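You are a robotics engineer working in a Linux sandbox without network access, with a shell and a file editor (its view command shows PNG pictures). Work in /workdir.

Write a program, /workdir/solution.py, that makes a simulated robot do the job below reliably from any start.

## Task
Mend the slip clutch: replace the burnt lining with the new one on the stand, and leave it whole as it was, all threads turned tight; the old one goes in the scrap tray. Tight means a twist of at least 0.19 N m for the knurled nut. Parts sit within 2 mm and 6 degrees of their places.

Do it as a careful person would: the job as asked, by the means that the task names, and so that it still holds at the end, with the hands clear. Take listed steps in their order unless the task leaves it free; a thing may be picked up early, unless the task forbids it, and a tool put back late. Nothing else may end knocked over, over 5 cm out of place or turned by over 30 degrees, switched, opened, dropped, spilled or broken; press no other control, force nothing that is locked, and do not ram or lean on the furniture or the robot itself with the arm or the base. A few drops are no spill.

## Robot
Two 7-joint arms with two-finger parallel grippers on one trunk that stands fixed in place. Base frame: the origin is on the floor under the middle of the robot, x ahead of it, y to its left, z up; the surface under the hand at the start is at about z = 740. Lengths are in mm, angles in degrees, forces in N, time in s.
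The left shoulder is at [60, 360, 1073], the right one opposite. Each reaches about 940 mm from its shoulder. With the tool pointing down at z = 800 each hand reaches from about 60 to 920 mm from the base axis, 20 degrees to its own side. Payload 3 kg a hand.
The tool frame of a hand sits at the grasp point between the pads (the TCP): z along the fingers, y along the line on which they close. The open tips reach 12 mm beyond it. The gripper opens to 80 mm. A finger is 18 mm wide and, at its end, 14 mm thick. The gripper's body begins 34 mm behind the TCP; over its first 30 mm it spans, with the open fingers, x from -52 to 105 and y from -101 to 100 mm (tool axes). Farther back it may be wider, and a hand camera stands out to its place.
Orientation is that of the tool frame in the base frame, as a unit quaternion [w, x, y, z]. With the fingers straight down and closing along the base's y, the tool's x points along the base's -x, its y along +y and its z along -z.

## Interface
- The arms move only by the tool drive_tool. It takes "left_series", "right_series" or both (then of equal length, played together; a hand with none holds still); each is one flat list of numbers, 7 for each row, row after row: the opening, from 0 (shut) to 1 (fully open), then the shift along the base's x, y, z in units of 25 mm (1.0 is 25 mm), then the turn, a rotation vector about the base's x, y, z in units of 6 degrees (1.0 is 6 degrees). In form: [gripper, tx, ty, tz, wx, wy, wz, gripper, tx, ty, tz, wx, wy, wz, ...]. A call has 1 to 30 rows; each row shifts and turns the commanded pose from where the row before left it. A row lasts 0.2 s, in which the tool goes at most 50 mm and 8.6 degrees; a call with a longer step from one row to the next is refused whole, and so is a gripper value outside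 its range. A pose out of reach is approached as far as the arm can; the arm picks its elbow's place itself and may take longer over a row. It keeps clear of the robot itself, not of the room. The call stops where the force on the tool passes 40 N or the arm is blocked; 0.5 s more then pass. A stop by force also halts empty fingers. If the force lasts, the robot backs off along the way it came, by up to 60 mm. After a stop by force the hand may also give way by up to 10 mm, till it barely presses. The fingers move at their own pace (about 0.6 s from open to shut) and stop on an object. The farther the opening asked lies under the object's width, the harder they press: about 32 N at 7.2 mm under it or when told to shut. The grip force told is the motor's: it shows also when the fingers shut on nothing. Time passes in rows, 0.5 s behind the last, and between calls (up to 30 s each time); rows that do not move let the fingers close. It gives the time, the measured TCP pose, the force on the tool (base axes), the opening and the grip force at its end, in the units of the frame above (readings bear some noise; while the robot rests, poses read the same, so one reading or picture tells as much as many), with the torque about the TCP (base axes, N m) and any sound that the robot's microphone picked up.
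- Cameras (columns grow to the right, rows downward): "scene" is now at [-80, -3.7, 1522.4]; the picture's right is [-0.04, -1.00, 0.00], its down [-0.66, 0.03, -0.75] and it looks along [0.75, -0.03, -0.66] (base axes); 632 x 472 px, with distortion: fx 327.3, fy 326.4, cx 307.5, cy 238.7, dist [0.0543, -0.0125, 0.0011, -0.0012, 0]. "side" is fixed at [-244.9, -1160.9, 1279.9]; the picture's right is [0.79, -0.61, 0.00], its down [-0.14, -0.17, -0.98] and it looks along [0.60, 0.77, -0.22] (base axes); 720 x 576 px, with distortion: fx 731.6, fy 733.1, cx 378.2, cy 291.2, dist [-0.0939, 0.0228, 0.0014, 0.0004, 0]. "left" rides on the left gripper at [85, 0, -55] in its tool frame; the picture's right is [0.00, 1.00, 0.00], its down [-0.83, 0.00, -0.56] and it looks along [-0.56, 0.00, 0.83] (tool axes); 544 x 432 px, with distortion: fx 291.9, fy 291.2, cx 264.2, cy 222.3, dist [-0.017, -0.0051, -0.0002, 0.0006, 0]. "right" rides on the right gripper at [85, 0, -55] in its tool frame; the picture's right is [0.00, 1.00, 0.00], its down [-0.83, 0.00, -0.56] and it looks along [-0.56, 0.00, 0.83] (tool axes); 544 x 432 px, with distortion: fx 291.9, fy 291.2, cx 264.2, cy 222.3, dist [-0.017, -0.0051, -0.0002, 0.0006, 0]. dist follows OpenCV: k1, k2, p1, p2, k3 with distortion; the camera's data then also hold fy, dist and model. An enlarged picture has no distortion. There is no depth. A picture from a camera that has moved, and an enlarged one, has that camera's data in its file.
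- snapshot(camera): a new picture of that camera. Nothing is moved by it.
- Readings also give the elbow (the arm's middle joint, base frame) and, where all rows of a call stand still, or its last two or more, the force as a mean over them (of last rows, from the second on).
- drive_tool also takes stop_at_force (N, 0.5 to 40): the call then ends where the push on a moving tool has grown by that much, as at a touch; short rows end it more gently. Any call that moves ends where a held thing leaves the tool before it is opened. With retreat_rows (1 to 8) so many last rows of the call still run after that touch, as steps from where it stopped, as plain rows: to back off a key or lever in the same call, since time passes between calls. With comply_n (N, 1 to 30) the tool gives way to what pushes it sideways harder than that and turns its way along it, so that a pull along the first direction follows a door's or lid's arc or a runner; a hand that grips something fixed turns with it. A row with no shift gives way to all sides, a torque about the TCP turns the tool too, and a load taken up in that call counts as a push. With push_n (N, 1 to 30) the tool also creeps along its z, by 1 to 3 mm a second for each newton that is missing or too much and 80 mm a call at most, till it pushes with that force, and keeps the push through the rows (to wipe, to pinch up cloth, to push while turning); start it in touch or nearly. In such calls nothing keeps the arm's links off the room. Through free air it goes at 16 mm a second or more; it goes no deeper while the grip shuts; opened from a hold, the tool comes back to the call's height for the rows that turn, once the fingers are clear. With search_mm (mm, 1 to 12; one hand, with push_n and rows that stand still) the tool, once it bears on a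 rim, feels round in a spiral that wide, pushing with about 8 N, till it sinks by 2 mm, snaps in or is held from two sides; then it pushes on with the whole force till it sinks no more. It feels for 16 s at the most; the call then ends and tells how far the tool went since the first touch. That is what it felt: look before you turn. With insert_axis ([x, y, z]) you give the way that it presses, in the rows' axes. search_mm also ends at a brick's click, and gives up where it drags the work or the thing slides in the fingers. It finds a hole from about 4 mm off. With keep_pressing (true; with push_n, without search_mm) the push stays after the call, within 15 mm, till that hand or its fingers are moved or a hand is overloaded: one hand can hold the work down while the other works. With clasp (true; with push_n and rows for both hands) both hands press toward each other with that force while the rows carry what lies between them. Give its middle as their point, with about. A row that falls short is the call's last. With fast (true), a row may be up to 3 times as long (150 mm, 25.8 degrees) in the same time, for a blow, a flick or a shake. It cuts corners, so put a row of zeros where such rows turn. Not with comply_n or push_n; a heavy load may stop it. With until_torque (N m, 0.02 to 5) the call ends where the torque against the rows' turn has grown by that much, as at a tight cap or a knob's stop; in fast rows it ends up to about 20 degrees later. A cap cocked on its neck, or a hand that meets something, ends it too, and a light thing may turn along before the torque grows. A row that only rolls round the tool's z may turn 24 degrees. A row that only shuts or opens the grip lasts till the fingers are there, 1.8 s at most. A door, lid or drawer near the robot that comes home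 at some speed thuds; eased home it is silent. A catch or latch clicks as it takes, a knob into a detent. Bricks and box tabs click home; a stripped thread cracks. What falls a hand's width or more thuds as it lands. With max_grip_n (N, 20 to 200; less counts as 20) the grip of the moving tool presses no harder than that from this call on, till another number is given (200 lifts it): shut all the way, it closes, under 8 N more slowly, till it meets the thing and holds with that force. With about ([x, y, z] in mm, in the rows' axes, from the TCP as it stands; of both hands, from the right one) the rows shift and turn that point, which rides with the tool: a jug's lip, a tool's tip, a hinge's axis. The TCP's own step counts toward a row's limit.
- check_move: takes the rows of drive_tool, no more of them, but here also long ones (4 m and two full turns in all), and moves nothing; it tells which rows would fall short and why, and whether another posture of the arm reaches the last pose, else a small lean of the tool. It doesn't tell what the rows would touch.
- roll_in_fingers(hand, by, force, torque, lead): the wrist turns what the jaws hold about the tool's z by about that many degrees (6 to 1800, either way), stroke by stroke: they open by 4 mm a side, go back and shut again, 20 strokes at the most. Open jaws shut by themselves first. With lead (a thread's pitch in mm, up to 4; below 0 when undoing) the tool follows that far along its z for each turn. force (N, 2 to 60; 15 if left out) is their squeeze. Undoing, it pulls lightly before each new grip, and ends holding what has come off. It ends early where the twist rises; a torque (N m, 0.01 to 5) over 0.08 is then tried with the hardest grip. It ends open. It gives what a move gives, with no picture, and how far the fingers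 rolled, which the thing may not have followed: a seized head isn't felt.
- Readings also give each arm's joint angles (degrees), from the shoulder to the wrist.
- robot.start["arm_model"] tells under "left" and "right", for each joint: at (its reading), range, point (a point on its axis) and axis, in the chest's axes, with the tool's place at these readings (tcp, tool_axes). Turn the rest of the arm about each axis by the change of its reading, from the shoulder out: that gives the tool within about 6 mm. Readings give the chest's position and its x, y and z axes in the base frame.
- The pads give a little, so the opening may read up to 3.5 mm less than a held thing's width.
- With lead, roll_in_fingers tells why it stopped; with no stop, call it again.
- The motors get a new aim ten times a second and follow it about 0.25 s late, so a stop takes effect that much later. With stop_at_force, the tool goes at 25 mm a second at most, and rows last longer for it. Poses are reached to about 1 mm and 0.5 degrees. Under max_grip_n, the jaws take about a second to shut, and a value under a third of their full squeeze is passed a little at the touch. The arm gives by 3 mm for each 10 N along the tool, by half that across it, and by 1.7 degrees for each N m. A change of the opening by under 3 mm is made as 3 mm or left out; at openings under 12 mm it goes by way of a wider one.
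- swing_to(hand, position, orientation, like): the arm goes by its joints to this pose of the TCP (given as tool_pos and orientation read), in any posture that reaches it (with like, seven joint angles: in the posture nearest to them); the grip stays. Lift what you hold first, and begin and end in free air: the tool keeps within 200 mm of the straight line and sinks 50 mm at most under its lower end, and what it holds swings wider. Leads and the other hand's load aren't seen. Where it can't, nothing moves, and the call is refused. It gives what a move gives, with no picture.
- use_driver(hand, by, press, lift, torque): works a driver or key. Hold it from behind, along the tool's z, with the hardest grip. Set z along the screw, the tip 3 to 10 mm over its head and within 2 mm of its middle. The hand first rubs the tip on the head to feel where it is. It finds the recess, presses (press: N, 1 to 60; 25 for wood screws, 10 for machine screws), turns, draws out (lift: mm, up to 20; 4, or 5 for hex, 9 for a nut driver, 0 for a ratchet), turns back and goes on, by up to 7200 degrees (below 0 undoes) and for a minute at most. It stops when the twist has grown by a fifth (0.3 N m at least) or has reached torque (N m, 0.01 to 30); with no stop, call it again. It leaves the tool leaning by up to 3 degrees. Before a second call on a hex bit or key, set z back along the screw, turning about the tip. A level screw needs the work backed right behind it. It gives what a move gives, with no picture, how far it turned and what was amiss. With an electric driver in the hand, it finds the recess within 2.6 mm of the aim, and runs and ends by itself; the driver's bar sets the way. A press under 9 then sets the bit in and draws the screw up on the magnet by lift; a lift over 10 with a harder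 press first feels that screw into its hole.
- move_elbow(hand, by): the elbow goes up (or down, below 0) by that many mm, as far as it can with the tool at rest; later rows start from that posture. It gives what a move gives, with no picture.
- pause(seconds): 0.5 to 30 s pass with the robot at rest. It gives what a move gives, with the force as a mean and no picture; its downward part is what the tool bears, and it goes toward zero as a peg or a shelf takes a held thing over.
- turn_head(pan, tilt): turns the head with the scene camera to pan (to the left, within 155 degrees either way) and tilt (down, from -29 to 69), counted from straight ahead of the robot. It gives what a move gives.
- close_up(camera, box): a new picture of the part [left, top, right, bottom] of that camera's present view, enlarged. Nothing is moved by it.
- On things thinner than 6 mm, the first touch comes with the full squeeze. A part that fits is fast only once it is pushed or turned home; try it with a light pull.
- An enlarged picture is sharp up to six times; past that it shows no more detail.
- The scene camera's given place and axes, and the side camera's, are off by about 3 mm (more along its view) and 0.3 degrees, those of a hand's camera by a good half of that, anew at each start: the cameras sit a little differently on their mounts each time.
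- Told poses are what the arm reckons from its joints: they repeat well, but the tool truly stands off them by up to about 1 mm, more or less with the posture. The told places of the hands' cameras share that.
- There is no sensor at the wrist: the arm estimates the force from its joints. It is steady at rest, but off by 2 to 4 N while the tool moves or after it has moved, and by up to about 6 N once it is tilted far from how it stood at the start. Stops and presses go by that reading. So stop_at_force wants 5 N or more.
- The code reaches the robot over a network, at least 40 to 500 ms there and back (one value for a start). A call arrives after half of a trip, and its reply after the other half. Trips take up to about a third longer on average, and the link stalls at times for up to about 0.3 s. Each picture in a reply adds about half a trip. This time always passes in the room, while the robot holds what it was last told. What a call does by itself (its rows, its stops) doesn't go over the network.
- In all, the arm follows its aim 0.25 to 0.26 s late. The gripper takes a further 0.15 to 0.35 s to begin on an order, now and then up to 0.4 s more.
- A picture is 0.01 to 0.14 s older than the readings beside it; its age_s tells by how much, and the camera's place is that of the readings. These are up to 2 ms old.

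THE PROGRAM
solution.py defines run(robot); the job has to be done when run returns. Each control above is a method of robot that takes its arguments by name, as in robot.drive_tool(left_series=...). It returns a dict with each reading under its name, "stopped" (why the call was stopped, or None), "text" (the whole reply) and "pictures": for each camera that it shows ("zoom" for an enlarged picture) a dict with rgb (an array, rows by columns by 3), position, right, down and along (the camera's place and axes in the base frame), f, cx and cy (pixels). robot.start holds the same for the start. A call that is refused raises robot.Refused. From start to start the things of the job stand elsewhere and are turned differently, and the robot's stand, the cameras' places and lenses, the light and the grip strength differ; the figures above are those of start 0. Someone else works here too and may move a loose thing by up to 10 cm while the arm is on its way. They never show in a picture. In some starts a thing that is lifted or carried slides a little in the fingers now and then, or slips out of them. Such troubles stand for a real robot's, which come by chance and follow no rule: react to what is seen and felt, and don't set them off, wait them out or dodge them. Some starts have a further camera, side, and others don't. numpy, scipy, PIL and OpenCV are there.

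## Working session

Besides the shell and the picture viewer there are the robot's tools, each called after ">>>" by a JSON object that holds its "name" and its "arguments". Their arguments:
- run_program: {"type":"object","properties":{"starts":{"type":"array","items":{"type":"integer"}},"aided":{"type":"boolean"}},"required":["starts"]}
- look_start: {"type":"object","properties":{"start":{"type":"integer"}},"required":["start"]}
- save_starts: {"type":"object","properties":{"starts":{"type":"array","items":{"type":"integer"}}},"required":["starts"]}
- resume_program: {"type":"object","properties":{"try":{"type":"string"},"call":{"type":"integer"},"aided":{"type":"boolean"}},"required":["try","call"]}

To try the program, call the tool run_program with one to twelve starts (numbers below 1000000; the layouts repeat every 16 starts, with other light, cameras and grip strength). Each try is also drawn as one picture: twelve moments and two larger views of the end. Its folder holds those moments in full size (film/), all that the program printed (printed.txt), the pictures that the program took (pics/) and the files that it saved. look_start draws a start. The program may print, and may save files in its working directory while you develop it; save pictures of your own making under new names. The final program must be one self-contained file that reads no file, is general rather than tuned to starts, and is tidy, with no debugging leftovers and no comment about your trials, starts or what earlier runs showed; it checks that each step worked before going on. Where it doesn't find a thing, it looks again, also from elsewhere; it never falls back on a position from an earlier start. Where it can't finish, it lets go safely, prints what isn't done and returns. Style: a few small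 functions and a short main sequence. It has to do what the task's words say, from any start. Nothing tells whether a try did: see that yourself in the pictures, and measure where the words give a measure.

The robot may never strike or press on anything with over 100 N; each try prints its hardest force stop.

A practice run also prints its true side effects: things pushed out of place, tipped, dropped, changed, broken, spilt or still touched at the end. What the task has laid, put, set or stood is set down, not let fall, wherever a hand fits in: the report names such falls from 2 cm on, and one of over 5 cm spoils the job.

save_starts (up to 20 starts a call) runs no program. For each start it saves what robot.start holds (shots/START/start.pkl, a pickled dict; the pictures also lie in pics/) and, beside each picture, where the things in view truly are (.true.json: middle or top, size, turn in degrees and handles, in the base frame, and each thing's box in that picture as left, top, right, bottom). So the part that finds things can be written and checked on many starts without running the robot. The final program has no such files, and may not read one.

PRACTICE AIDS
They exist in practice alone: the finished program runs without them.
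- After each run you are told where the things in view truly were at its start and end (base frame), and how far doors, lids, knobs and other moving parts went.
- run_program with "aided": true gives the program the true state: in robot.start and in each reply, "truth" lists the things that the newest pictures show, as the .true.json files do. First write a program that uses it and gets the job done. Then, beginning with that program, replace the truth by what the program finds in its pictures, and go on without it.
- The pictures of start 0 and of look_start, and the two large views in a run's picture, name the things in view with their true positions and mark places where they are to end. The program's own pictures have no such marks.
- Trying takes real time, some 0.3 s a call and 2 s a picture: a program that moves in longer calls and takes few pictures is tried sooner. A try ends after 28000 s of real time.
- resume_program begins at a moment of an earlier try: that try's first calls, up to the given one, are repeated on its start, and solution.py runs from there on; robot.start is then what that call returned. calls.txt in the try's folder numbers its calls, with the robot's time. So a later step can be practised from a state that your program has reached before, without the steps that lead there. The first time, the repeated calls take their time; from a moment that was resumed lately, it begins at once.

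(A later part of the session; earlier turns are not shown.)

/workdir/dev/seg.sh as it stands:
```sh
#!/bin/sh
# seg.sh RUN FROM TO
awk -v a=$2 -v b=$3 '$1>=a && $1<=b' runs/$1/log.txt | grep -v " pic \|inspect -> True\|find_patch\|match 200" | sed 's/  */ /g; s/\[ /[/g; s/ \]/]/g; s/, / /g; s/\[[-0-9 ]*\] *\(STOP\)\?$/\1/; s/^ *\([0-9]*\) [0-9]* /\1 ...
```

```bash
cd /workdir && dev/seg.sh 017_start11 176 310 | grep -v "^[0-9]* \. " | head -40;  dev/seg.sh 017_start11 293 312 | grep -v "^[0-9]* \. " | head; ls runs/017_start11/pics | sed -n '40,70p' | grep png | tr '\n' ' '; grep -h "40 N" runs/017_start[16]/log.txt | cut -c1-150
```

```text
178 T burnt lining (607.0 185.0 743.0) -95.0 0
179 T burnt lining (580.0 176.0 743.0) -95.0 0
179 refine 47 <[634.93 213.54 746.53] yaw 0.0 s 0.33 lean [-0. -0.]> rough 0.08
179 refine 47 <[634.38 213.43 745.68] yaw 0.0 s 0.36 lean [0.1 0.7]> rough 0.33
179 inspect -> False
179 !! Mishap('the burnt lining is not where it was')
179 RECOVER burnt lining
187 SEARCH burnt lining [651.2 199.2 742.]
190 match 47 <[589.01 169.78 748.9] yaw 0.0 s 0.46 lean [0. 0.]>
190 match 47 <[587.01 172.78 760.9] yaw 0.0 s 0.82 lean [0. 0.]>
190 match 47 <[594.01 170.78 772.9] yaw 0.0 s 0.82 lean [0. 0.]>
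193 refine 47 <[598.11 170.01 764.76] yaw 0.0 s 0.25 lean [0. -0.]> rough 0.41
193 refine 47 <[592.72 170.32 758.08] yaw -0.0 s 0.33 lean [7. 2.]> rough 0.25
193 inspect -> False
196 match 47 <[583.77 182.57 748.9] yaw 0.0 s 0.54 lean [0. 0.]>
196 match 47 <[586.77 185.57 760.9] yaw 0.0 s 0.80 lean [0. 0.]>
196 match 47 <[593.77 191.57 772.9] yaw 0.0 s 0.76 lean [0. 0.]>
199 refine 47 <[586.93 176.11 753.59] yaw 0.0 s 0.35 lean [-0. 0.]> rough 0.58
199 refine 47 <[582.01 175.19 747.29] yaw 0.0 s 0.57 lean [0.7 5.1]> rough 0.35
199 inspect -> False
202 match 47 <[807.6 199.7 748.9] yaw 0.0 s 0.53 lean [0. 0.]>
202 match 47 <[801.6 200.7 760.9] yaw 0.0 s 0.55 lean [0. 0.]>
202 match 47 <[796.6 200.7 772.9] yaw 0.0 s 0.52 lean [0. 0.]>
205 refine 47 <[789.2 196.86 764.88] yaw 0.0 s 0.21 lean [-0. -0.]> rough 0.20
205 refine 47 <[790.59 196.89 766.72] yaw -0.0 s 0.24 lean [0.5 -1.6]> rough 0.21
205 inspect -> False
209 match 47 <[816.11 -6.7 748.9] yaw 0.0 s 0.43 lean [0. 0.]>
209 match 47 <[619.11 -264.7 760.9] yaw 0.0 s 0.29 lean [0. 0.]>
209 match 47 <[715.11 1.3 772.9] yaw 0.0 s 0.33 lean [0. 0.]>
212 match 47 <[713.19 440.54 748.9] yaw 0.0 s 0.53 lean [0. 0.]>
212 match 47 <[989.19 25.54 760.9] yaw 0.0 s 0.52 lean [0. 0.]>
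212 match 47 <[785.19 197.54 772.9] yaw 0.0 s 0.53 lean [0. 0.]>
215 match 47 <[578.18 172.58 748.9] yaw 0.0 s 0.52 lean [0. 0.]>
215 match 47 <[587.18 156.58 760.9] yaw 0.0 s 0.49 lean [0. 0.]>
215 match 47 <[586.18 157.58 772.9] yaw 0.0 s 0.57 lean [0. 0.]>
219 refine 47 <[597.11 167.35 765.25] yaw 0.0 s 0.23 lean [0. 0.]> rough 0.41
219 refine 47 <[593.12 168.45 759.52] yaw -0.0 s 0.30 lean [5.5 2.]> rough 0.23
219 inspect -> False
222 match 47 <[819.13 384.81 748.9] yaw 0.0 s 0.46 lean [0. 0.]>
222 match 47 <[688.13 438.81 760.9] yaw 0.0 s 0.46 lean [0. 0.]>
300 SEARCH burnt lining [831. 521.3 754.9]
303 match 47 <[582.07 178.56 748.9] yaw 0.0 s 0.74 lean [0. 0.]>
303 match 47 <[587.07 185.56 760.9] yaw 0.0 s 0.81 lean [0. 0.]>
303 match 47 <[594.07 191.56 772.9] yaw 0.0 s 0.77 lean [0. 0.]>
306 refine 47 <[587.09 176.42 753.5] yaw 0.0 s 0.38 lean [-0. 0.]> rough 0.59
306 refine 47 <[582.4 175.46 747.42] yaw 0.0 s 0.57 lean [0.6 4.8]> rough 0.38
306 inspect -> False
309 match 47 <[829.73 508.02 748.9] yaw 0.0 s 0.43 lean [0. 0.]>
309 match 47 <[830.73 507.02 760.9] yaw 0.0 s 0.44 lean [0. 0.]>
309 match 47 <[831.73 522.02 772.9] yaw 0.0 s 0.43 lean [0. 0.]>
169_zoom.png 183_zoom.png 186_zoom.png 202_zoom.png 207_zoom.png 212_left.png 216_right.png 219_left.png 222_zoom.png 225_left.png 229_zoom.png 232_left.png 235_zoom.png 239_right.png 242_left.png 246_right.png 141  631   >> ['stops so far: 1, the hardest at 40 N', 'stopped in row 1 (left hand): the force on the tool passed its limit at 40 N (the readings are
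142  632   >> ['stops so far: 1, the hardest at 40 N']
143  634    >> ['stops so far: 1, the hardest at 40 N']
145  636   >> ['stops so far: 1, the hardest at 40 N']
146  638   >> ['stops so far: 1, the hardest at 40 N']
148  639   >> ['stops so far: 1, the hardest at 40 N']
149  645   >> ['stops so far: 1, the hardest at 40 N']
150  646   >> ['stops so far: 1, the hardest at 40 N']
151  647   >> ['stops so far: 1, the hardest at 40 N']
152  651   >> ['stops so far: 1, the hardest at 40 N']
153  653   >> ['stops so far: 1, the hardest at 40 N']
154  658   >> ['stops so far: 1, the hardest at 40 N']
155  660   >> ['stops so far: 1, the hardest at 40 N']
156  661   >> ['stops so far: 1, the hardest at 40 N']
157  662   >> ['stops so far: 1, the hardest at 40 N']
158  664    >> ['stops so far: 1, the hardest at 40 N']
160  666   >> ['stops so far: 1, the hardest at 40 N']
161  668   >> ['stops so far: 1, the hardest at 40 N']
163  669   >> ['stops so far: 1, the hardest at 40 N']
164  675   >> ['stops so far: 1, the hardest at 40 N']
165  676   >> ['stops so far: 1, the hardest at 40 N']
166  677   >> ['stops so far: 1, the hardest at 40 N']
167  679   >> ['stops so far: 1, the hardest at 40 N']
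168  685   >> ['stops so far: 1, the hardest at 40 N']
169  687   >> ['stops so far: 1, the hardest at 40 N']
170  692   >> ['stops so far: 1, the hardest at 40 N']
171  695   >> ['stops so far: 1, the hardest at 40 N']
172  696   >> ['stops so far: 1, the hardest at 40 N']
173  696   >> ['stops so far: 1, the hardest at 40 N']
174  699    >> ['stops so far: 1, the hardest at 40 N']
176  701   >> ['stops so far: 1, the hardest at 40 N']
177  703   >> ['stops so far: 1, the hardest at 40 N']
179  704   >> ['stops so far: 1, the hardest at 40 N']
180  711   >> ['stops so far: 1, the hardest at 40 N']
181  712   >> ['stops so far: 1, the hardest at 40 N']
182  713   >> ['stops so far: 1, the hardest at 40 N']
183  715   >> ['stops so far: 1, the hardest at 40 N']
184  720   >> ['stops so far: 1, the hardest at 40 N']
185  722   >> ['stops so far: 1, the hardest at 40 N']
186  728   >> ['stops so far: 1, the hardest at 40 N']
187  730   >> ['stops so far: 1, the hardest at 40 N']
188  731   >> ['stops so far: 1, the hardest at 40 N']
189  732   >> ['stops so far: 1, the hardest at 40 N']
190  734    >> ['stops so far: 1, the hardest at 40 N']
192  736   >> ['stops so far: 1, the hardest at 40 N']
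193  738   >> ['stops so far: 1, the hardest at 40 N']
195  739   >> ['stops so far: 1, the hardest at 40 N']
196  745   >> ['stops so far: 1, the hardest at 40 N']
197  748   >> ['stops so far: 1, the hardest at 40 N']
198  748   >> ['stops so far: 1, the hardest at 40 N']
199  750   >> ['stops so far: 1, the hardest at 40 N']
200  757   >> ['stops so far: 1, the hardest at 40 N']
201  758   >> ['stops so far: 1, the hardest at 40 N']
202  763   >> ['stops so far: 1, the hardest at 40 N']
203  766   >> ['stops so far: 1, the hardest at 40 N']
204  767   >> ['stops so far: 1, the hardest at 40 N']
205  768   >> ['stops so far: 1, the hardest at 40 N']
206  770    >> ['stops so far: 1, the hardest at 40 N']
208  772    >> ['stops so far: 1, the hardest at 40 N']
209  774    >> ['stops so far: 1, the hardest at 40 N']
211  774    >> ['stops so far: 1, the hardest at 40 N']
212  781    >> ['stops so far: 1, the hardest at 40 N']
213  784    >> ['stops so far: 1, the hardest at 40 N']
214  784    >> ['stops so far: 1, the hardest at 40 N']
215  786    >> ['stops so far: 1, the hardest at 40 N']
216  793    >> ['stops so far: 1, the hardest at 40 N']
217  794    >> ['stops so far: 1, the hardest at 40 N']
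218  795    >> ['stops so far: 1, the hardest at 40 N']
219  801    >> ['stops so far: 1, the hardest at 40 N']
220  803    >> ['stops so far: 1, the hardest at 40 N']
221  804    >> ['stops so far: 1, the hardest at 40 N']
222  805    >> ['stops so far: 1, the hardest at 40 N']
223  808     >> ['stops so far: 1, the hardest at 40 N']
225  810   >> ['stops so far: 1, the hardest at 40 N']
226  812   >> ['stops so far: 1, the hardest at 40 N']
227  817   >> ['stops so far: 1, the hardest at 40 N']
228  822    >> ['stops so far: 1, the hardest at 40 N']
230  823   >> ['stops so far: 1, the hardest at 40 N']
231  828   >> ['stops so far: 1, the hardest at 40 N']
232  829   >> ['stops so far: 1, the hardest at 40 N']
233  831   >> ['stops so far: 1, the hardest at 40 N']
234  833   >> ['stops so far: 1, the hardest at 40 N']
235  835   >> ['stops so far: 1, the hardest at 40 N']
236  837   >> ['stops so far: 1, the hardest at 40 N']
237  842   >> ['stops so far: 1, the hardest at 40 N']
238  845   >> ['stops so far: 1, the hardest at 40 N']
239  846   >> ['stops so far: 1, the hardest at 40 N']
240  847   >> ['stops so far: 1, the hardest at 40 N']
241  849    >> ['stops so far: 1, the hardest at 40 N']
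243  851   >> ['stops so far: 1, the hardest at 40 N']
244  852   >> ['stops so far: 1, the hardest at 40 N']
246  856   >> ['stops so far: 1, the hardest at 40 N']
247  859   >> ['stops so far: 1, the hardest at 40 N']
248  863    >> ['stops so far: 1, the hardest at 40 N']
250  864   >> ['stops so far: 1, the hardest at 40 N']
251  868   >> ['stops so far: 1, the hardest at 40 N']
252  869   >> ['stops so far: 1, the hardest at 40 N']
253  871   >> ['stops so far: 1, the hardest at 40 N']
254  873   >> ['stops so far: 1, the hardest at 40 N']
255  874  >> ['stops so far: 1, the hardest at 40 N']
256  876  >> ['stops so far: 1, the hardest at 40 N']
258  877   >> ['stops so far: 1, the hardest at 40 N']
259  880   >> ['stops so far: 1, the hardest at 40 N']
261  881   >> ['stops so far: 1, the hardest at 40 N']
262  881   >> ['stops so far: 1, the hardest at 40 N']
263  888  >> ['stops so far: 1, the hardest at 40 N']
264  894  >> ['stops so far: 1, the hardest at 40 N']
265  897  >> ['stops so far: 1, the hardest at 40 N']
266  898  >> ['stops so far: 1, the hardest at 40 N']
267  900  >> ['stops so far: 1, the hardest at 40 N']
268  900  >> ['stops so far: 1, the hardest at 40 N']
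270  902   >> ['stops so far: 1, the hardest at 40 N']
271  906    >> ['stops so far: 1, the hardest at 40 N']
273  908   >> ['stops so far: 1, the hardest at 40 N']
274  912   >> ['stops so far: 1, the hardest at 40 N']
275  913   >> ['stops so far: 1, the hardest at 40 N']
276  914   >> ['stops so far: 1, the hardest at 40 N']
277  916   >> ['stops so far: 1, the hardest at 40 N']
278  918  >> ['stops so far: 1, the hardest at 40 N']
279  920  >> ['stops so far: 1, the hardest at 40 N']
281  921   >> ['stops so far: 1, the hardest at 40 N']
282  923   >> ['stops so far: 1, the hardest at 40 N']
284  924   >> ['stops so far: 1, the hardest at 40 N']
285  925   >> ['stops so far: 1, the hardest at 40 N']
286  932  >> ['stops so far: 1, the hardest at 40 N']
287  938  >> ['stops so far: 1, the hardest at 40 N']
288  940  >> ['stops so far: 1, the hardest at 40 N']
289  941  >> ['stops so far: 1, the hardest at 40 N']
290  942  >> ['stops so far: 1, the hardest at 40 N']
291  943  >> ['stops so far: 1, the hardest at 40 N']
293  946   >> ['stops so far: 1, the hardest at 40 N']
294  950    >> ['stops so far: 1, the hardest at 40 N']
296  951   >> ['stops so far: 1, the hardest at 40 N']
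297  955   >> ['stops so far: 1, the hardest at 40 N']
298  956   >> ['stops so far: 1, the hardest at 40 N']
299  957   >> ['stops so far: 1, the hardest at 40 N']
300  959   >> ['stops so far: 1, the hardest at 40 N']
301  961  >> ['stops so far: 1, the hardest at 40 N']
302  963  >> ['stops so far: 1, the hardest at 40 N']
304  964   >> ['stops so far: 1, the hardest at 40 N']
305  966   >> ['stops so far: 1, the hardest at 40 N']
307  967  >> ['stops so far: 1, the hardest at 40 N']
308  969  >> ['stops so far: 1, the hardest at 40 N']
309  970  >> ['stops so far: 1, the hardest at 40 N']
310  972   >> ['stops so far: 1, the hardest at 40 N']
312  974   >> ['stops so far: 1, the hardest at 40 N']
314  977   >> ['stops so far: 1, the hardest at 40 N']
316  980   >> ['stops so far: 1, the hardest at 40 N']
317  982   >> ['stops so far: 1, the hardest at 40 N']
319  985   >> ['stops so far: 1, the hardest at 40 N']
320  987   >> ['stops so far: 1, the hardest at 40 N']
321  992   >> ['stops so far: 1, the hardest at 40 N']
322  995   >> ['stops so far: 1, the hardest at 40 N']
323  995   >> ['stops so far: 1, the hardest at 40 N']
324  997   >> ['stops so far: 1, the hardest at 40 N']
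325  999    >> ['stops so far: 1, the hardest at 40 N']
327 1000   >> ['stops so far: 1, the hardest at 40 N']
328 1001   >> ['stops so far: 1, the hardest at 40 N']
329 1005    >> ['stops so far: 1, the hardest at 40 N']
331 1006   >> ['stops so far: 1, the hardest at 40 N']
332 1010   >> ['stops so far: 1, the hardest at 40 N']
333 1011   >> ['stops so far: 1, the hardest at 40 N']
334 1013   >> ['stops so far: 1, the hardest at 40 N']
335 1015   >> ['stops so far: 1, the hardest at 40 N']
336 1016  >> ['stops so far: 1, the hardest at 40 N']
337 1019  >> ['stops so far: 1, the hardest at 40 N']
339 1020   >> ['stops so far: 1, the hardest at 40 N']
340 1022   >> ['stops so far: 1, the hardest at 40 N']
342 1023   >> ['stops so far: 1, the hardest at 40 N']
343 1024   >> ['stops so far: 1, the hardest at 40 N']
344 1030  >> ['stops so far: 1, the hardest at 40 N']
345 1037  >> ['stops so far: 1, the hardest at 40 N']
346 1038  >> ['stops so far: 1, the hardest at 40 N']
347 1040  >> ['stops so far: 1, the hardest at 40 N']
348 1040  >> ['stops so far: 1, the hardest at 40 N']
350 1043   >> ['stops so far: 1, the hardest at 40 N']
351 1048    >> ['stops so far: 1, the hardest at 40 N']
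353 1049   >> ['stops so far: 1, the hardest at 40 N']
354 1053   >> ['stops so far: 1, the hardest at 40 N']
355 1054   >> ['stops so far: 1, the hardest at 40 N']
356 1056   >> ['stops so far: 1, the hardest at 40 N']
357 1058   >> ['stops so far: 1, the hardest at 40 N']
358 1059  >> ['stops so far: 1, the hardest at 40 N']
359 1062  >> ['stops so far: 1, the hardest at 40 N']
361 1063   >> ['stops so far: 1, the hardest at 40 N']
362 1065   >> ['stops so far: 1, the hardest at 40 N']
364 1066   >> ['stops so far: 1, the hardest at 40 N']
365 1067   >> ['stops so far: 1, the hardest at 40 N']
366 1074  >> ['stops so far: 1, the hardest at 40 N']
367 1080  >> ['stops so far: 1, the hardest at 40 N']
368 1081  >> ['stops so far: 1, the hardest at 40 N']
369 1082  >> ['stops so far: 1, the hardest at 40 N']
370 1083  >> ['stops so far: 1, the hardest at 40 N']
372 1085   >> ['stops so far: 1, the hardest at 40 N']
373 1089    >> ['stops so far: 1, the hardest at 40 N']
375 1090   >> ['stops so far: 1, the hardest at 40 N']
376 1094   >> ['stops so far: 1, the hardest at 40 N']
377 1095   >> ['stops so far: 1, the hardest at 40 N']
378 1097   >> ['stops so far: 1, the hardest at 40 N']
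379 1099   >> ['stops so far: 1, the hardest at 40 N']
380 1100  >> ['stops so far: 1, the hardest at 40 N']
381 1102  >> ['stops so far: 1, the hardest at 40 N']
383 1103   >> ['stops so far: 1, the hardest at 40 N']
384 1106   >> ['stops so far: 1, the hardest at 40 N']
386 1107   >> ['stops so far: 1, the hardest at 40 N']
387 1108   >> ['stops so far: 1, the hardest at 40 N']
388 1114  >> ['stops so far: 1, the hardest at 40 N']
389 1119  >> ['stops so far: 1, the hardest at 40 N']
390 1120  >> ['stops so far: 1, the hardest at 40 N']
391 1121  >> ['stops so far: 1, the hardest at 40 N']
392 1122  >> ['stops so far: 1, the hardest at 40 N']
394 1124   >> ['stops so far: 1, the hardest at 40 N']
395 1129    >> ['stops so far: 1, the hardest at 40 N']
< truncated lines 264-485 >
...5  888   >> ['stops so far: 1, the hardest at 40 N']
327  891   >> ['stops so far: 1, the hardest at 40 N']
328  893   >> ['stops so far: 1, the hardest at 40 N']
329  898   >> ['stops so far: 1, the hardest at 40 N']
330  900   >> ['stops so far: 1, the hardest at 40 N']
331  901   >> ['stops so far: 1, the hardest at 40 N']
332  902   >> ['stops so far: 1, the hardest at 40 N']
333  904    >> ['stops so far: 1, the hardest at 40 N']
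335  906   >> ['stops so far: 1, the hardest at 40 N']
336  907   >> ['stops so far: 1, the hardest at 40 N']
337  911    >> ['stops so far: 1, the hardest at 40 N']
339  912   >> ['stops so far: 1, the hardest at 40 N']
340  916   >> ['stops so far: 1, the hardest at 40 N']
341  917   >> ['stops so far: 1, the hardest at 40 N']
342  919   >> ['stops so far: 1, the hardest at 40 N']
343  921   >> ['stops so far: 1, the hardest at 40 N']
344  922  >> ['stops so far: 1, the hardest at 40 N']
345  924  >> ['stops so far: 1, the hardest at 40 N']
347  925   >> ['stops so far: 1, the hardest at 40 N']
348  928   >> ['stops so far: 1, the hardest at 40 N']
350  929  >> ['stops so far: 1, the hardest at 40 N']
351  931  >> ['stops so far: 1, the hardest at 40 N']
352  931  >> ['stops so far: 1, the hardest at 40 N']
353  934   >> ['stops so far: 1, the hardest at 40 N']
355  936   >> ['stops so far: 1, the hardest at 40 N']
357  938   >> ['stops so far: 1, the hardest at 40 N']
359  940   >> ['stops so far: 1, the hardest at 40 N']
360  943   >> ['stops so far: 1, the hardest at 40 N']
362  946   >> ['stops so far: 1, the hardest at 40 N']
363  947   >> ['stops so far: 1, the hardest at 40 N']
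365  950   >> ['stops so far: 1, the hardest at 40 N']
367  952   >> ['stops so far: 1, the hardest at 40 N']
368  954   >> ['stops so far: 1, the hardest at 40 N']
370  957   >> ['stops so far: 1, the hardest at 40 N']
371  959   >> ['stops so far: 1, the hardest at 40 N']
372  964   >> ['stops so far: 1, the hardest at 40 N']
373  966   >> ['stops so far: 1, the hardest at 40 N']
374  967   >> ['stops so far: 1, the hardest at 40 N']
375  968   >> ['stops so far: 1, the hardest at 40 N']
376  970    >> ['stops so far: 1, the hardest at 40 N']
378  972   >> ['stops so far: 1, the hardest at 40 N']
379  973   >> ['stops so far: 1, the hardest at 40 N']
380  977    >> ['stops so far: 1, the hardest at 40 N']
382  978   >> ['stops so far: 1, the hardest at 40 N']
383  982   >> ['stops so far: 1, the hardest at 40 N']
384  983   >> ['stops so far: 1, the hardest at 40 N']
385  984   >> ['stops so far: 1, the hardest at 40 N']
386  987   >> ['stops so far: 1, the hardest at 40 N']
387  988  >> ['stops so far: 1, the hardest at 40 N']
388  990  >> ['stops so far: 1, the hardest at 40 N']
390  991  >> ['stops so far: 1, the hardest at 40 N']
391  992  >> ['stops so far: 1, the hardest at 40 N']
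392  993  >> ['stops so far: 1, the hardest at 40 N']
393  995   >> ['stops so far: 1, the hardest at 40 N']
395  997   >> ['stops so far: 1, the hardest at 40 N']
397  999   >> ['stops so far: 1, the hardest at 40 N']
399 1001   >> ['stops so far: 1, the hardest at 40 N']
400 1004   >> ['stops so far: 1, the hardest at 40 N']
402 1007   >> ['stops so far: 1, the hardest at 40 N']
403 1008   >> ['stops so far: 1, the hardest at 40 N']
405 1011   >> ['stops so far: 1, the hardest at 40 N']
407 1013   >> ['stops so far: 1, the hardest at 40 N']
408 1016   >> ['stops so far: 1, the hardest at 40 N']
410 1020   >> ['stops so far: 1, the hardest at 40 N']
411 1022   >> ['stops so far: 1, the hardest at 40 N']
412 1028   >> ['stops so far: 1, the hardest at 40 N']
413 1031   >> ['stops so far: 1, the hardest at 40 N']
414 1032   >> ['stops so far: 1, the hardest at 40 N']
415 1033   >> ['stops so far: 1, the hardest at 40 N']
416 1035    >> ['stops so far: 1, the hardest at 40 N']
418 1036   >> ['stops so far: 1, the hardest at 40 N']
419 1037   >> ['stops so far: 1, the hardest at 40 N']
420 1042    >> ['stops so far: 1, the hardest at 40 N']
422 1043   >> ['stops so far: 1, the hardest at 40 N']
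423 1047   >> ['stops so far: 1, the hardest at 40 N']
424 1048   >> ['stops so far: 1, the hardest at 40 N']
425 1049   >> ['stops so far: 1, the hardest at 40 N']
426 1051   >> ['stops so far: 1, the hardest at 40 N']
427 1053  >> ['stops so far: 1, the hardest at 40 N']
428 1055  >> ['stops so far: 1, the hardest at 40 N']
430 1056   >> ['stops so far: 1, the hardest at 40 N']
431 1058   >> ['stops so far: 1, the hardest at 40 N']
433 1059  >> ['stops so far: 1, the hardest at 40 N']
434 1061  >> ['stops so far: 1, the hardest at 40 N']
435 1062  >> ['stops so far: 1, the hardest at 40 N']
436 1065   >> ['stops so far: 1, the hardest at 40 N']
438 1067   >> ['stops so far: 1, the hardest at 40 N']
440 1068   >> ['stops so far: 1, the hardest at 40 N']
442 1071   >> ['stops so far: 1, the hardest at 40 N']
443 1074   >> ['stops so far: 1, the hardest at 40 N']
445 1076   >> ['stops so far: 1, the hardest at 40 N']
446 1078   >> ['stops so far: 1, the hardest at 40 N']
448 1080   >> ['stops so far: 1, the hardest at 40 N']
450 1083   >> ['stops so far: 1, the hardest at 40 N']
451 1085   >> ['stops so far: 1, the hardest at 40 N']
453 1088   >> ['stops so far: 1, the hardest at 40 N']
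454 1090   >> ['stops so far: 1, the hardest at 40 N']
455 1095   >> ['stops so far: 1, the hardest at 40 N']
456 1098   >> ['stops so far: 1, the hardest at 40 N']
457 1098   >> ['stops so far: 1, the hardest at 40 N']
458 1100   >> ['stops so far: 1, the hardest at 40 N']
459 1102    >> ['stops so far: 1, the hardest at 40 N']
461 1103   >> ['stops so far: 1, the hardest at 40 N']
462 1104   >> ['stops so far: 1, the hardest at 40 N']
463 1108    >> ['stops so far: 1, the hardest at 40 N']
465 1110   >> ['stops so far: 1, the hardest at 40 N']
466 1114   >> ['stops so far: 1, the hardest at 40 N']
467 1114   >> ['stops so far: 1, the hardest at 40 N']
468 1116   >> ['stops so far: 1, the hardest at 40 N']
469 1118   >> ['stops so far: 1, the hardest at 40 N']
470 1120  >> ['stops so far: 1, the hardest at 40 N']
471 1122  >> ['stops so far: 1, the hardest at 40 N']
473 1123   >> ['stops so far: 1, the hardest at 40 N']
474 1125   >> ['stops so far: 1, the hardest at 40 N']
476 1126  >> ['stops so far: 1, the hardest at 40 N']
477 1128  >> ['stops so far: 1, the hardest at 40 N']
478 1129  >> ['stops so far: 1, the hardest at 40 N']
479 1131   >> ['stops so far: 1, the hardest at 40 N']
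481 1133   >> ['stops so far: 1, the hardest at 40 N']
483 1135   >> ['stops so far: 1, the hardest at 40 N']
485 1138   >> ['stops so far: 1, the hardest at 40 N']
486 1140   >> ['stops so far: 1, the hardest at 40 N']
488 1143   >> ['stops so far: 1, the hardest at 40 N']
489 1144   >> ['stops so far: 1, the hardest at 40 N']
491 1147   >> ['stops so far: 1, the hardest at 40 N']
493 1149   >> ['stops so far: 1, the hardest at 40 N']
494 1152   >> ['stops so far: 1, the hardest at 40 N']
496 1154   >> ['stops so far: 1, the hardest at 40 N']
497 1156   >> ['stops so far: 1, the hardest at 40 N']
498 1161   >> ['stops so far: 1, the hardest at 40 N']
499 1164   >> ['stops so far: 1, the hardest at 40 N']
500 1165   >> ['stops so far: 1, the hardest at 40 N']
501 1166   >> ['stops so far: 1, the hardest at 40 N']
502 1168    >> ['stops so far: 1, the hardest at 40 N']
504 1170   >> ['stops so far: 1, the hardest at 40 N']
505 1170   >> ['stops so far: 1, the hardest at 40 N']
506 1175    >> ['stops so far: 1, the hardest at 40 N']
508 1176   >> ['stops so far: 1, the hardest at 40 N']
509 1180   >> ['stops so far: 1, the hardest at 40 N']
510 1181   >> ['stops so far: 1, the hardest at 40 N']
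511 1182   >> ['stops so far: 1, the hardest at 40 N']
512 1184   >> ['stops so far: 1, the hardest at 40 N']
513 1186  >> ['stops so far: 1, the hardest at 40 N']
514 1188  >> ['stops so far: 1, the hardest at 40 N']
516 1189  >> ['stops so far: 1, the hardest at 40 N']
517 1190  >> ['stops so far: 1, the hardest at 40 N']
518 1191  >> ['stops so far: 1, the hardest at 40 N']
519 1193   >> ['stops so far: 1, the hardest at 40 N']
521 1195   >> ['stops so far: 1, the hardest at 40 N']
523 1197   >> ['stops so far: 1, the hardest at 40 N']
525 1199   >> ['stops so far: 1, the hardest at 40 N']
526 1203   >> ['stops so far: 1, the hardest at 40 N']
528 1206   >> ['stops so far: 1, the hardest at 40 N']
529 1208   >> ['stops so far: 1, the hardest at 40 N']
531 1210   >> ['stops so far: 1, the hardest at 40 N']
533 1212   >> ['stops so far: 1, the hardest at 40 N']
534 1215   >> ['stops so far: 1, the hardest at 40 N']
536 1218   >> ['stops so far: 1, the hardest at 40 N']
537 1220   >> ['stops so far: 1, the hardest at 40 N']
538 1225   >> ['stops so far: 1, the hardest at 40 N']
539 1227   >> ['stops so far: 1, the hardest at 40 N']
540 1228   >> ['stops so far: 1, the hardest at 40 N']
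541 1229   >> ['stops so far: 1, the hardest at 40 N']
542 1231    >> ['stops so far: 1, the hardest at 40 N']
544 1233   >> ['stops so far: 1, the hardest at 40 N']
545 1234   >> ['stops so far: 1, the hardest at 40 N']
546 1238    >> ['stops so far: 1, the hardest at 40 N']
548 1239   >> ['stops so far: 1, the hardest at 40 N']
549 1243   >> ['stops so far: 1, the hardest at 40 N']
550 1244   >> ['stops so far: 1, the hardest at 40 N']
551 1246   >> ['stops so far: 1, the hardest at 40 N']
552 1248   >> ['stops so far: 1, the hardest at 40 N']
553 1249  >> ['stops so far: 1, the hardest at 40 N']
554 1251  >> ['stops so far: 1, the hardest at 40 N']
556 1252   >> ['stops so far: 1, the hardest at 40 N']
557 1254   >> ['stops so far: 1, the hardest at 40 N']
559 1255  >> ['stops so far: 1, the hardest at 40 N']
560 1257  >> ['stops so far: 1, the hardest at 40 N']
561 1258  >> ['stops so far: 1, the hardest at 40 N']
562 1260   >> ['stops so far: 1, the hardest at 40 N']
564 1262   >> ['stops so far: 1, the hardest at 40 N']
566 1264   >> ['stops so far: 1, the hardest at 40 N']
568 1267   >> ['stops so far: 1, the hardest at 40 N']
569 1269   >> ['stops so far: 1, the hardest at 40 N']
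571 1272   >> ['stops so far: 1, the hardest at 40 N']
572 1274   >> ['stops so far: 1, the hardest at 40 N']
574 1276   >> ['stops so far: 1, the hardest at 40 N']
576 1279   >> ['stops so far: 1, the hardest at 40 N']
577 1282   >> ['stops so far: 1, the hardest at 40 N']
579 1285   >> ['stops so far: 1, the hardest at 40 N']
580 1287   >> ['stops so far: 1, the hardest at 40 N']
581 1293   >> ['stops so far: 1, the hardest at 40 N']
582 1296   >> ['stops so far: 1, the hardest at 40 N']
583 1297   >> ['stops so far: 1, the hardest at 40 N']
584 1298   >> ['stops so far: 1, the hardest at 40 N']
585 1300    >> ['stops so far: 1, the hardest at 40 N']
587 1301   >> ['stops so far: 1, the hardest at 40 N']
588 1302   >> ['stops so far: 1, the hardest at 40 N']
589 1306    >> ['stops so far: 1, the hardest at 40 N']
591 1307   >> ['stops so far: 1, the hardest at 40 N']
592 1311   >> ['stops so far: 1, the hardest at 40 N']
593 1312   >> ['stops so far: 1, the hardest at 40 N']
594 1314   >> ['stops so far: 1, the hardest at 40 N']
595 1316   >> ['stops so far: 1, the hardest at 40 N']
596 1318  >> ['stops so far: 1, the hardest at 40 N']
597 1320  >> ['stops so far: 1, the hardest at 40 N']
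599 1321   >> ['stops so far: 1, the hardest at 40 N']
600 1323   >> ['stops so far: 1, the hardest at 40 N']
602 1324  >> ['stops so far: 1, the hardest at 40 N']
603 1326  >> ['stops so far: 1, the hardest at 40 N']
604 1326  >> ['stops so far: 1, the hardest at 40 N']
605 1329   >> ['stops so far: 1, the hardest at 40 N']
607 1331   >> ['stops so far: 1, the hardest at 40 N']
609 1333   >> ['stops so far: 1, the hardest at 40 N']
611 1335   >> ['stops so far: 1, the hardest at 40 N']
612 1338   >> ['stops so far: 1, the hardest at 40 N']
614 1341   >> ['stops so far: 1, the hardest at 40 N']
615 1342   >> ['stops so far: 1, the hardest at 40 N']
617 1345   >> ['stops so far: 1, the hardest at 40 N']
619 1347   >> ['stops so far: 1, the hardest at 40 N']
620 1350   >> ['stops so far: 1, the hardest at 40 N']
622 1354   >> ['stops so far: 1, the hardest at 40 N']
623 1356   >> ['stops so far: 1, the hardest at 40 N']
624 1361   >> ['stops so far: 1, the hardest at 40 N']
625 1364   >> ['stops so far: 1, the hardest at 40 N']
626 1365   >> ['stops so far: 1, the hardest at 40 N']
627 1366   >> ['stops so far: 1, the hardest at 40 N']
628 1368    >> ['stops so far: 1, the hardest at 40 N']
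630 1369   >> ['stops so far: 1, the hardest at 40 N']
631 1370   >> ['stops so far: 1, the hardest at 40 N']
632 1374    >> ['stops so far: 1, the hardest at 40 N']
634 1375   >> ['stops so far: 1, the hardest at 40 N']
635 1379   >> ['stops so far: 2, the hardest at 40 N', 'stopped in row 16 (left hand): the force on the tool passed its limit at 40 N (the readings ar
636 1380   >> ['stops so far: 2, the hardest at 40 N']
637 1382   >> ['stops so far: 2, the hardest at 40 N']
638 1384   >> ['stops so far: 2, the hardest at 40 N']
639 1385  >> ['stops so far: 2, the hardest at 40 N']
640 1387  >> ['stops so far: 2, the hardest at 40 N']
642 1388  >> ['stops so far: 2, the hardest at 40 N']
643 1389  >> ['stops so far: 2, the hardest at 40 N']
644 1391  >> ['stops so far: 2, the hardest at 40 N']
645 1393   >> ['stops so far: 2, the hardest at 40 N']
647 1395   >> ['stops so far: 2, the hardest at 40 N']
649 1397   >> ['stops so far: 2, the hardest at 40 N']
651 1399   >> ['stops so far: 2, the hardest at 40 N']
652 1402   >> ['stops so far: 2, the hardest at 40 N']
654 1405   >> ['stops so far: 2, the hardest at 40 N']
655 1406   >> ['stops so far: 2, the hardest at 40 N']
657 1409   >> ['stops so far: 2, the hardest at 40 N']
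659 1411   >> ['stops so far: 2, the hardest at 40 N']
660 1413   >> ['stops so far: 2, the hardest at 40 N']
662 1416   >> ['stops so far: 2, the hardest at 40 N']
663 1418   >> ['stops so far: 2, the hardest at 40 N']
664 1423   >> ['stops so far: 2, the hardest at 40 N']
665 1426   >> ['stops so far: 2, the hardest at 40 N']
666 1427   >> ['stops so far: 2, the hardest at 40 N']
667 1428   >> ['stops so far: 2, the hardest at 40 N']
668 1430    >> ['stops so far: 2, the hardest at 40 N']
670 1431   >> ['stops so far: 2, the hardest at 40 N']
671 1432   >> ['stops so far: 2, the hardest at 40 N']
672 1436    >> ['stops so far: 2, the hardest at 40 N']
674 1437   >> ['stops so far: 2, the hardest at 40 N']
675 1441   >> ['stops so far: 2, the hardest at 40 N']
676 1442   >> ['stops so far: 2, the hardest at 40 N']
677 1444   >> ['stops so far: 2, the hardest at 40 N']
678 1446   >> ['stops so far: 2, the hardest at 40 N']
679 1447  >> ['stops so far: 2, the hardest at 40 N']
680 1449  >> ['stops so far: 2, the hardest at 40 N']
682 1450   >> ['stops so far: 2, the hardest at 40 N']
683 1453   >> ['stops so far: 2, the hardest at 40 N']
685 1456 >> ['stops so far: 2, the hardest at 40 N']
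```

```bash
cd /workdir && wc -l src/*.py dev/*.py && cat src/a_shapes.py src/b_vision.py
```

```text
   69 src/a_shapes.py
  125 src/b_vision.py
  144 src/c_arm.py
  261 src/d_bench.py
  265 src/e_job.py
  158 dev/aided.py
   67 dev/base.py
    4 dev/cal.py
   69 dev/debug.py
   26 dev/e1.py
    8 dev/e2.py
   24 dev/e3.py
   15 dev/e4.py
   30 dev/e5.py
   31 dev/e6.py
    6 dev/edit.py
    5 dev/idx.py
   25 dev/kin.py
   14 dev/mont.py
    9 dev/resume.py
   29 dev/tools.py
   13 dev/x_nut.py
 1397 total
"""Mend the slip clutch: strip it down to the burnt lining, swap that, and build it up again.

The left hand works on the clutch. The shaft is longer than the fingers, so the hand leans by
45 degrees there, with its camera on top, and holds each ring by the corners of its pads.
The right hand serves the stand and the scrap tray. Lengths are in mm, angles in degrees.
"""
from dataclasses import dataclass
from functools import cache
from itertools import product

import cv2
import numpy as np
from scipy.spatial.transform import Rotation

UP = np.array([0.0, 0.0, 1.0])
BENCH = 740.0


# ---------------------------------------------------------------- shapes

def turn(axis, angle):
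    return Rotation.from_euler(axis, angle, degrees=True)


def wrap(angle, period):
    return (angle + period / 2) % period - period / 2


def contour(radius, z=0.0, count=112):
    """Points and outward normals, side by side, of the level curve radius(angle)."""
    def points(a):
        return np.c_[radius(a) * np.cos(a), radius(a) * np.sin(a), np.full(count, z)]
    angles = (np.arange(count) + 0.5) * 2 * np.pi / count
    normals = np.cross(points(angles + 1e-3) - points(angles - 1e-3), UP)
    return np.c_[points(angles), normals / np.linalg.norm(normals, axis=1, keepdims=True)]


def circle(radius, z=0.0, flats=np.inf, count=56):
    return contour(lambda a: np.minimum(radius, flats / abs(np.cos(a))), z, count)


def oblong(depth, width):
    return contour(lambda a: np.minimum(depth / abs(np.cos(a)), width / abs(np.sin(a))) / 2)


def teeth(a):
    off_tip = abs(wrap(np.degrees(a) - 90, 360 / 14))
    return np.interp(off_tip, [0, 1.7, 5, 7, 10, 13], [29.75, 29.75, 26.8, 25.7, 24.85, 24.65])


@dataclass(eq=False)
class Shape:
    """A thing's size and the edges that show from above, measured from the middle of its top."""
    width: float
    height: float
    edges: np.ndarray
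    period: float = 0.0     # the turn after which it looks the same; 0 if it is round


BORE = np.r_[circle(11.95), circle(11.1, -0.85)]
KEYED_BORE = np.r_[circle(12.3, 0, 9.72), circle(11.3, -1, 8.7)]
NUT = Shape(37, 16, np.r_[circle(18.47, count=112), circle(7.1)])
WASHER = Shape(39, 6, np.r_[circle(19.6, count=112), KEYED_BORE], 180)
SPRING = Shape(31.5, 24, np.r_[circle(15.68, -1, count=112), circle(11.55, -1, count=112)])
PLATE = Shape(50, 8, np.r_[circle(25.15, count=112), KEYED_BORE], 180)
LINING = Shape(47, 6, np.r_[circle(23.72, count=112), BORE])
SPROCKET = Shape(60, 8, np.r_[contour(teeth, count=168), BORE], 360 / 14)
STUD = Shape(12, 14, np.r_[circle(4.95), circle(5.85, -1)])
TRAY = Shape(200, 40, oblong(120, 160), 180)


# ---------------------------------------------------------------- seeing

@dataclass
class Sighting:
    """Where the middle of a thing's top is, how it is turned, and how well its edges matched."""
    top: np.ndarray
    yaw: float
    score: float
    lean: Rotation = Rotation.identity()


class View:
    """One picture and the camera that took it."""

    def __init__(self, picture, shift=0.0):
        self.picture = picture
        self.eye = picture["position"] + shift
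        self.axes = np.c_[picture["right"], picture["down"], picture["along"]]
        self.rgb = cv2.GaussianBlur(picture["rgb"].astype(np.float32), (0, 0), 0.7)

    def pixels(self, points):
        camera = self.picture
        x, y, z = np.moveaxis((points - self.eye) @ self.axes, -1, 0)
        x, y = x / np.maximum(z, 1), y / np.maximum(z, 1)
        k1, k2, p1, p2, k3 = camera.get("dist", np.zeros(5))
        r2 = np.minimum(x * x + y * y, 3)
        gain = 1 + k1 * r2 + k2 * r2 ** 2 + k3 * r2 ** 3
        u = x * gain + 2 * p1 * x * y + p2 * (r2 + 2 * x * x)
        v = y * gain + 2 * p2 * x * y + p1 * (r2 + 2 * y * y)
        return np.stack([camera["f"] * u + camera["cx"],
                         camera.get("fy", camera["f"]) * v + camera["cy"]], -1)

    def colours(self, grid):
        return cv2.remap(self.rgb, self.pixels(grid).astype(np.float32), None, cv2.INTER_LINEAR)

    def plan(self, middle, reach, cell):
        """A level grid of points around middle, and the colours seen there."""
        steps = np.arange(-round(reach / cell), round(reach / cell) + 1) * cell
        x, y = np.meshgrid(steps, steps, indexing="ij")
        grid = middle + np.stack([x, y, 0 * x], -1)
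        return grid, self.colours(grid)

    def match(self, shape, near, reach, cell=0.4, allowed=None):
        """The best place for the shape's edges, level with near and within reach of it."""
        half = int(shape.width / 2 / cell) + 3
        grid, rgb = self.plan(near, reach + half * cell, cell)
        gx, gy = np.gradient(cv2.GaussianBlur(np.sqrt(rgb), (0, 0), 0.9), axis=(0, 1))
        field = np.dstack([(gx * gx - gy * gy).sum(2), (2 * gx * gy).sum(2)])
        field /= (gx * gx + gy * gy).sum(2, keepdims=True) + 0.02
        grid = grid[half:-half, half:-half]
        weight = 1.0 if allowed is None else allowed(grid)
        best = Sighting(near, 0.0, -1.0)
        for yaw in np.linspace(-0.5, 0.5, 36, endpoint=False) * shape.period if shape.period else [0]:
            points = turn("z", yaw).apply(shape.edges[:, :3])
            nx, ny, _ = turn("z", yaw).apply(shape.edges[:, 3:]).T
            stencil = np.zeros((2 * half + 1, 2 * half + 1, 2), np.float32)
            cells = tuple(np.rint(points[:, :2].T / cell).astype(int) + half)
            np.add.at(stencil, cells, np.c_[nx * nx - ny * ny, 2 * nx * ny] / len(points))
            scores = cv2.matchTemplate(field, stencil, cv2.TM_CCORR) * weight
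            if scores.max() > best.score:
                best = Sighting(grid.reshape(-1, 3)[scores.argmax()], yaw, scores.max())
        return best

    def patches(self, hue, level, size):
        """Sightings of the oblong areas of one hue that have about this size (depth, width)."""
        grid, rgb = self.plan(np.array([*self.eye[:2], level]), 400, 2.0)
        hsv = cv2.cvtColor(rgb / 255, cv2.COLOR_RGB2HSV)
        mask = (abs(wrap(hsv[..., 0] - hue, 360)) < 22) & (hsv[..., 1] > 0.25) & (hsv[..., 2] > 0.08)
        mask = cv2.morphologyEx(mask.astype(np.uint8), cv2.MORPH_CLOSE, np.ones((7, 7)))
        for outline in cv2.findContours(mask.T.copy(), cv2.RETR_EXTERNAL, cv2.CHAIN_APPROX_SIMPLE)[0]:
            middle, sides, angle = cv2.minAreaRect(outline)
            if np.all(abs(np.sort(sides) * 2.0 / size - 1) < 0.16):
                yield Sighting(grid[0, 0] + 2.0 * np.array([*middle, 0]),
                               wrap(angle + 90 * (sides[0] > sides[1]), 180), 1.0)

    def edge_offsets(self, points, normals, window):
        """How far along each normal the nearest clear edge lies, and how clear it is (0 to 1)."""
        steps = np.linspace(-window, window, 41)
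        strip = np.sqrt(self.colours(points[:, None] + steps[:, None] * normals[:, None]))
        slope = np.linalg.norm(np.gradient(strip, steps, axis=1), axis=2)
        slope = cv2.GaussianBlur(slope, (9, 1), 1.5) * np.exp(-(steps / window) ** 2)
        return steps[slope.argmax(1)], slope.max(1) / (slope.max(1) + 2.0)

    def refine(self, shape, seen, rise=0.5, lean=0.1):
        """Fit a sighting to the edges; rise and lean say how unsure its height and level are."""
        def place(q):
            rotation = Rotation.from_rotvec([q[4], q[5], 0], degrees=True) * turn("z", seen.yaw + q[3])
            return seen.top + q[:3] + rotation.apply(shape.edges[:, :3]), rotation.apply(shape.edges[:, 3:])

        prior = np.diag(0.4 / np.array([20, 20, rise, 20 if shape.period else 0.01, lean, lean]))
        q = np.zeros(6)
        for window in (1.5, 1.2, 0.9, 0.7, 0.5, 0.5, 0.5):
            points, normals = place(q)
            offsets, clear = self.edge_offsets(points, normals, window)
            rays = points - self.eye
            across = normals - UP * ((normals * rays).sum(1) / rays[:, 2])[:, None]
            effect = np.stack([((place(q + 0.01 * step)[0] - points) * across).sum(1) * 100
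                               for step in np.eye(6)], 1)
            change = np.zeros(6)
            for _ in range(4):
                misses = offsets - effect @ change
                weights = clear / np.sqrt(1 + (3 * misses / window) ** 2)
                change = np.linalg.lstsq(np.r_[effect * weights[:, None], prior],
                                         np.r_[offsets * weights, -prior @ q], rcond=None)[0]
            q += change
        score = np.mean((abs(misses) < 0.25) & (clear > 0.3))
        return Sighting(seen.top + q[:3], seen.yaw + q[3], score,
                        Rotation.from_rotvec([q[4], q[5], 0], degrees=True))


def camera_error(view, position, rotation, gap):
    """How far a hand camera is from its told place (tool axes), by the seams around the pads."""
    run = np.linspace(0, 1, 20)[:, None]
    seam = np.r_[[8.7, gap / 2 + 9.3, 7] + run * [0, 0, -10], [7, gap / 2 + 8.5, -4.9] + run * [-13, 0, 0]]
    metal = np.r_[seam + [0, 0.35, 0], (seam + [0, 0.35, 0]) * [1, -1, 1]]
    pad = np.r_[seam - [0, 0.35, 0], (seam - [0, 0.35, 0]) * [1, -1, 1]]
    error = np.zeros(3)
    for cell in (0.6, 0.08):
        trials = error + cell * np.array(list(product(range(-12, 13), repeat=3)))
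        light, dark = (view.colours(position + (side - trials[:, None]) @ rotation.as_matrix().T).sum(2)
                       for side in (metal, pad))
        error = trials[((light - dark) / (light + dark + 30)).sum(1).argmax()]
    return error
```

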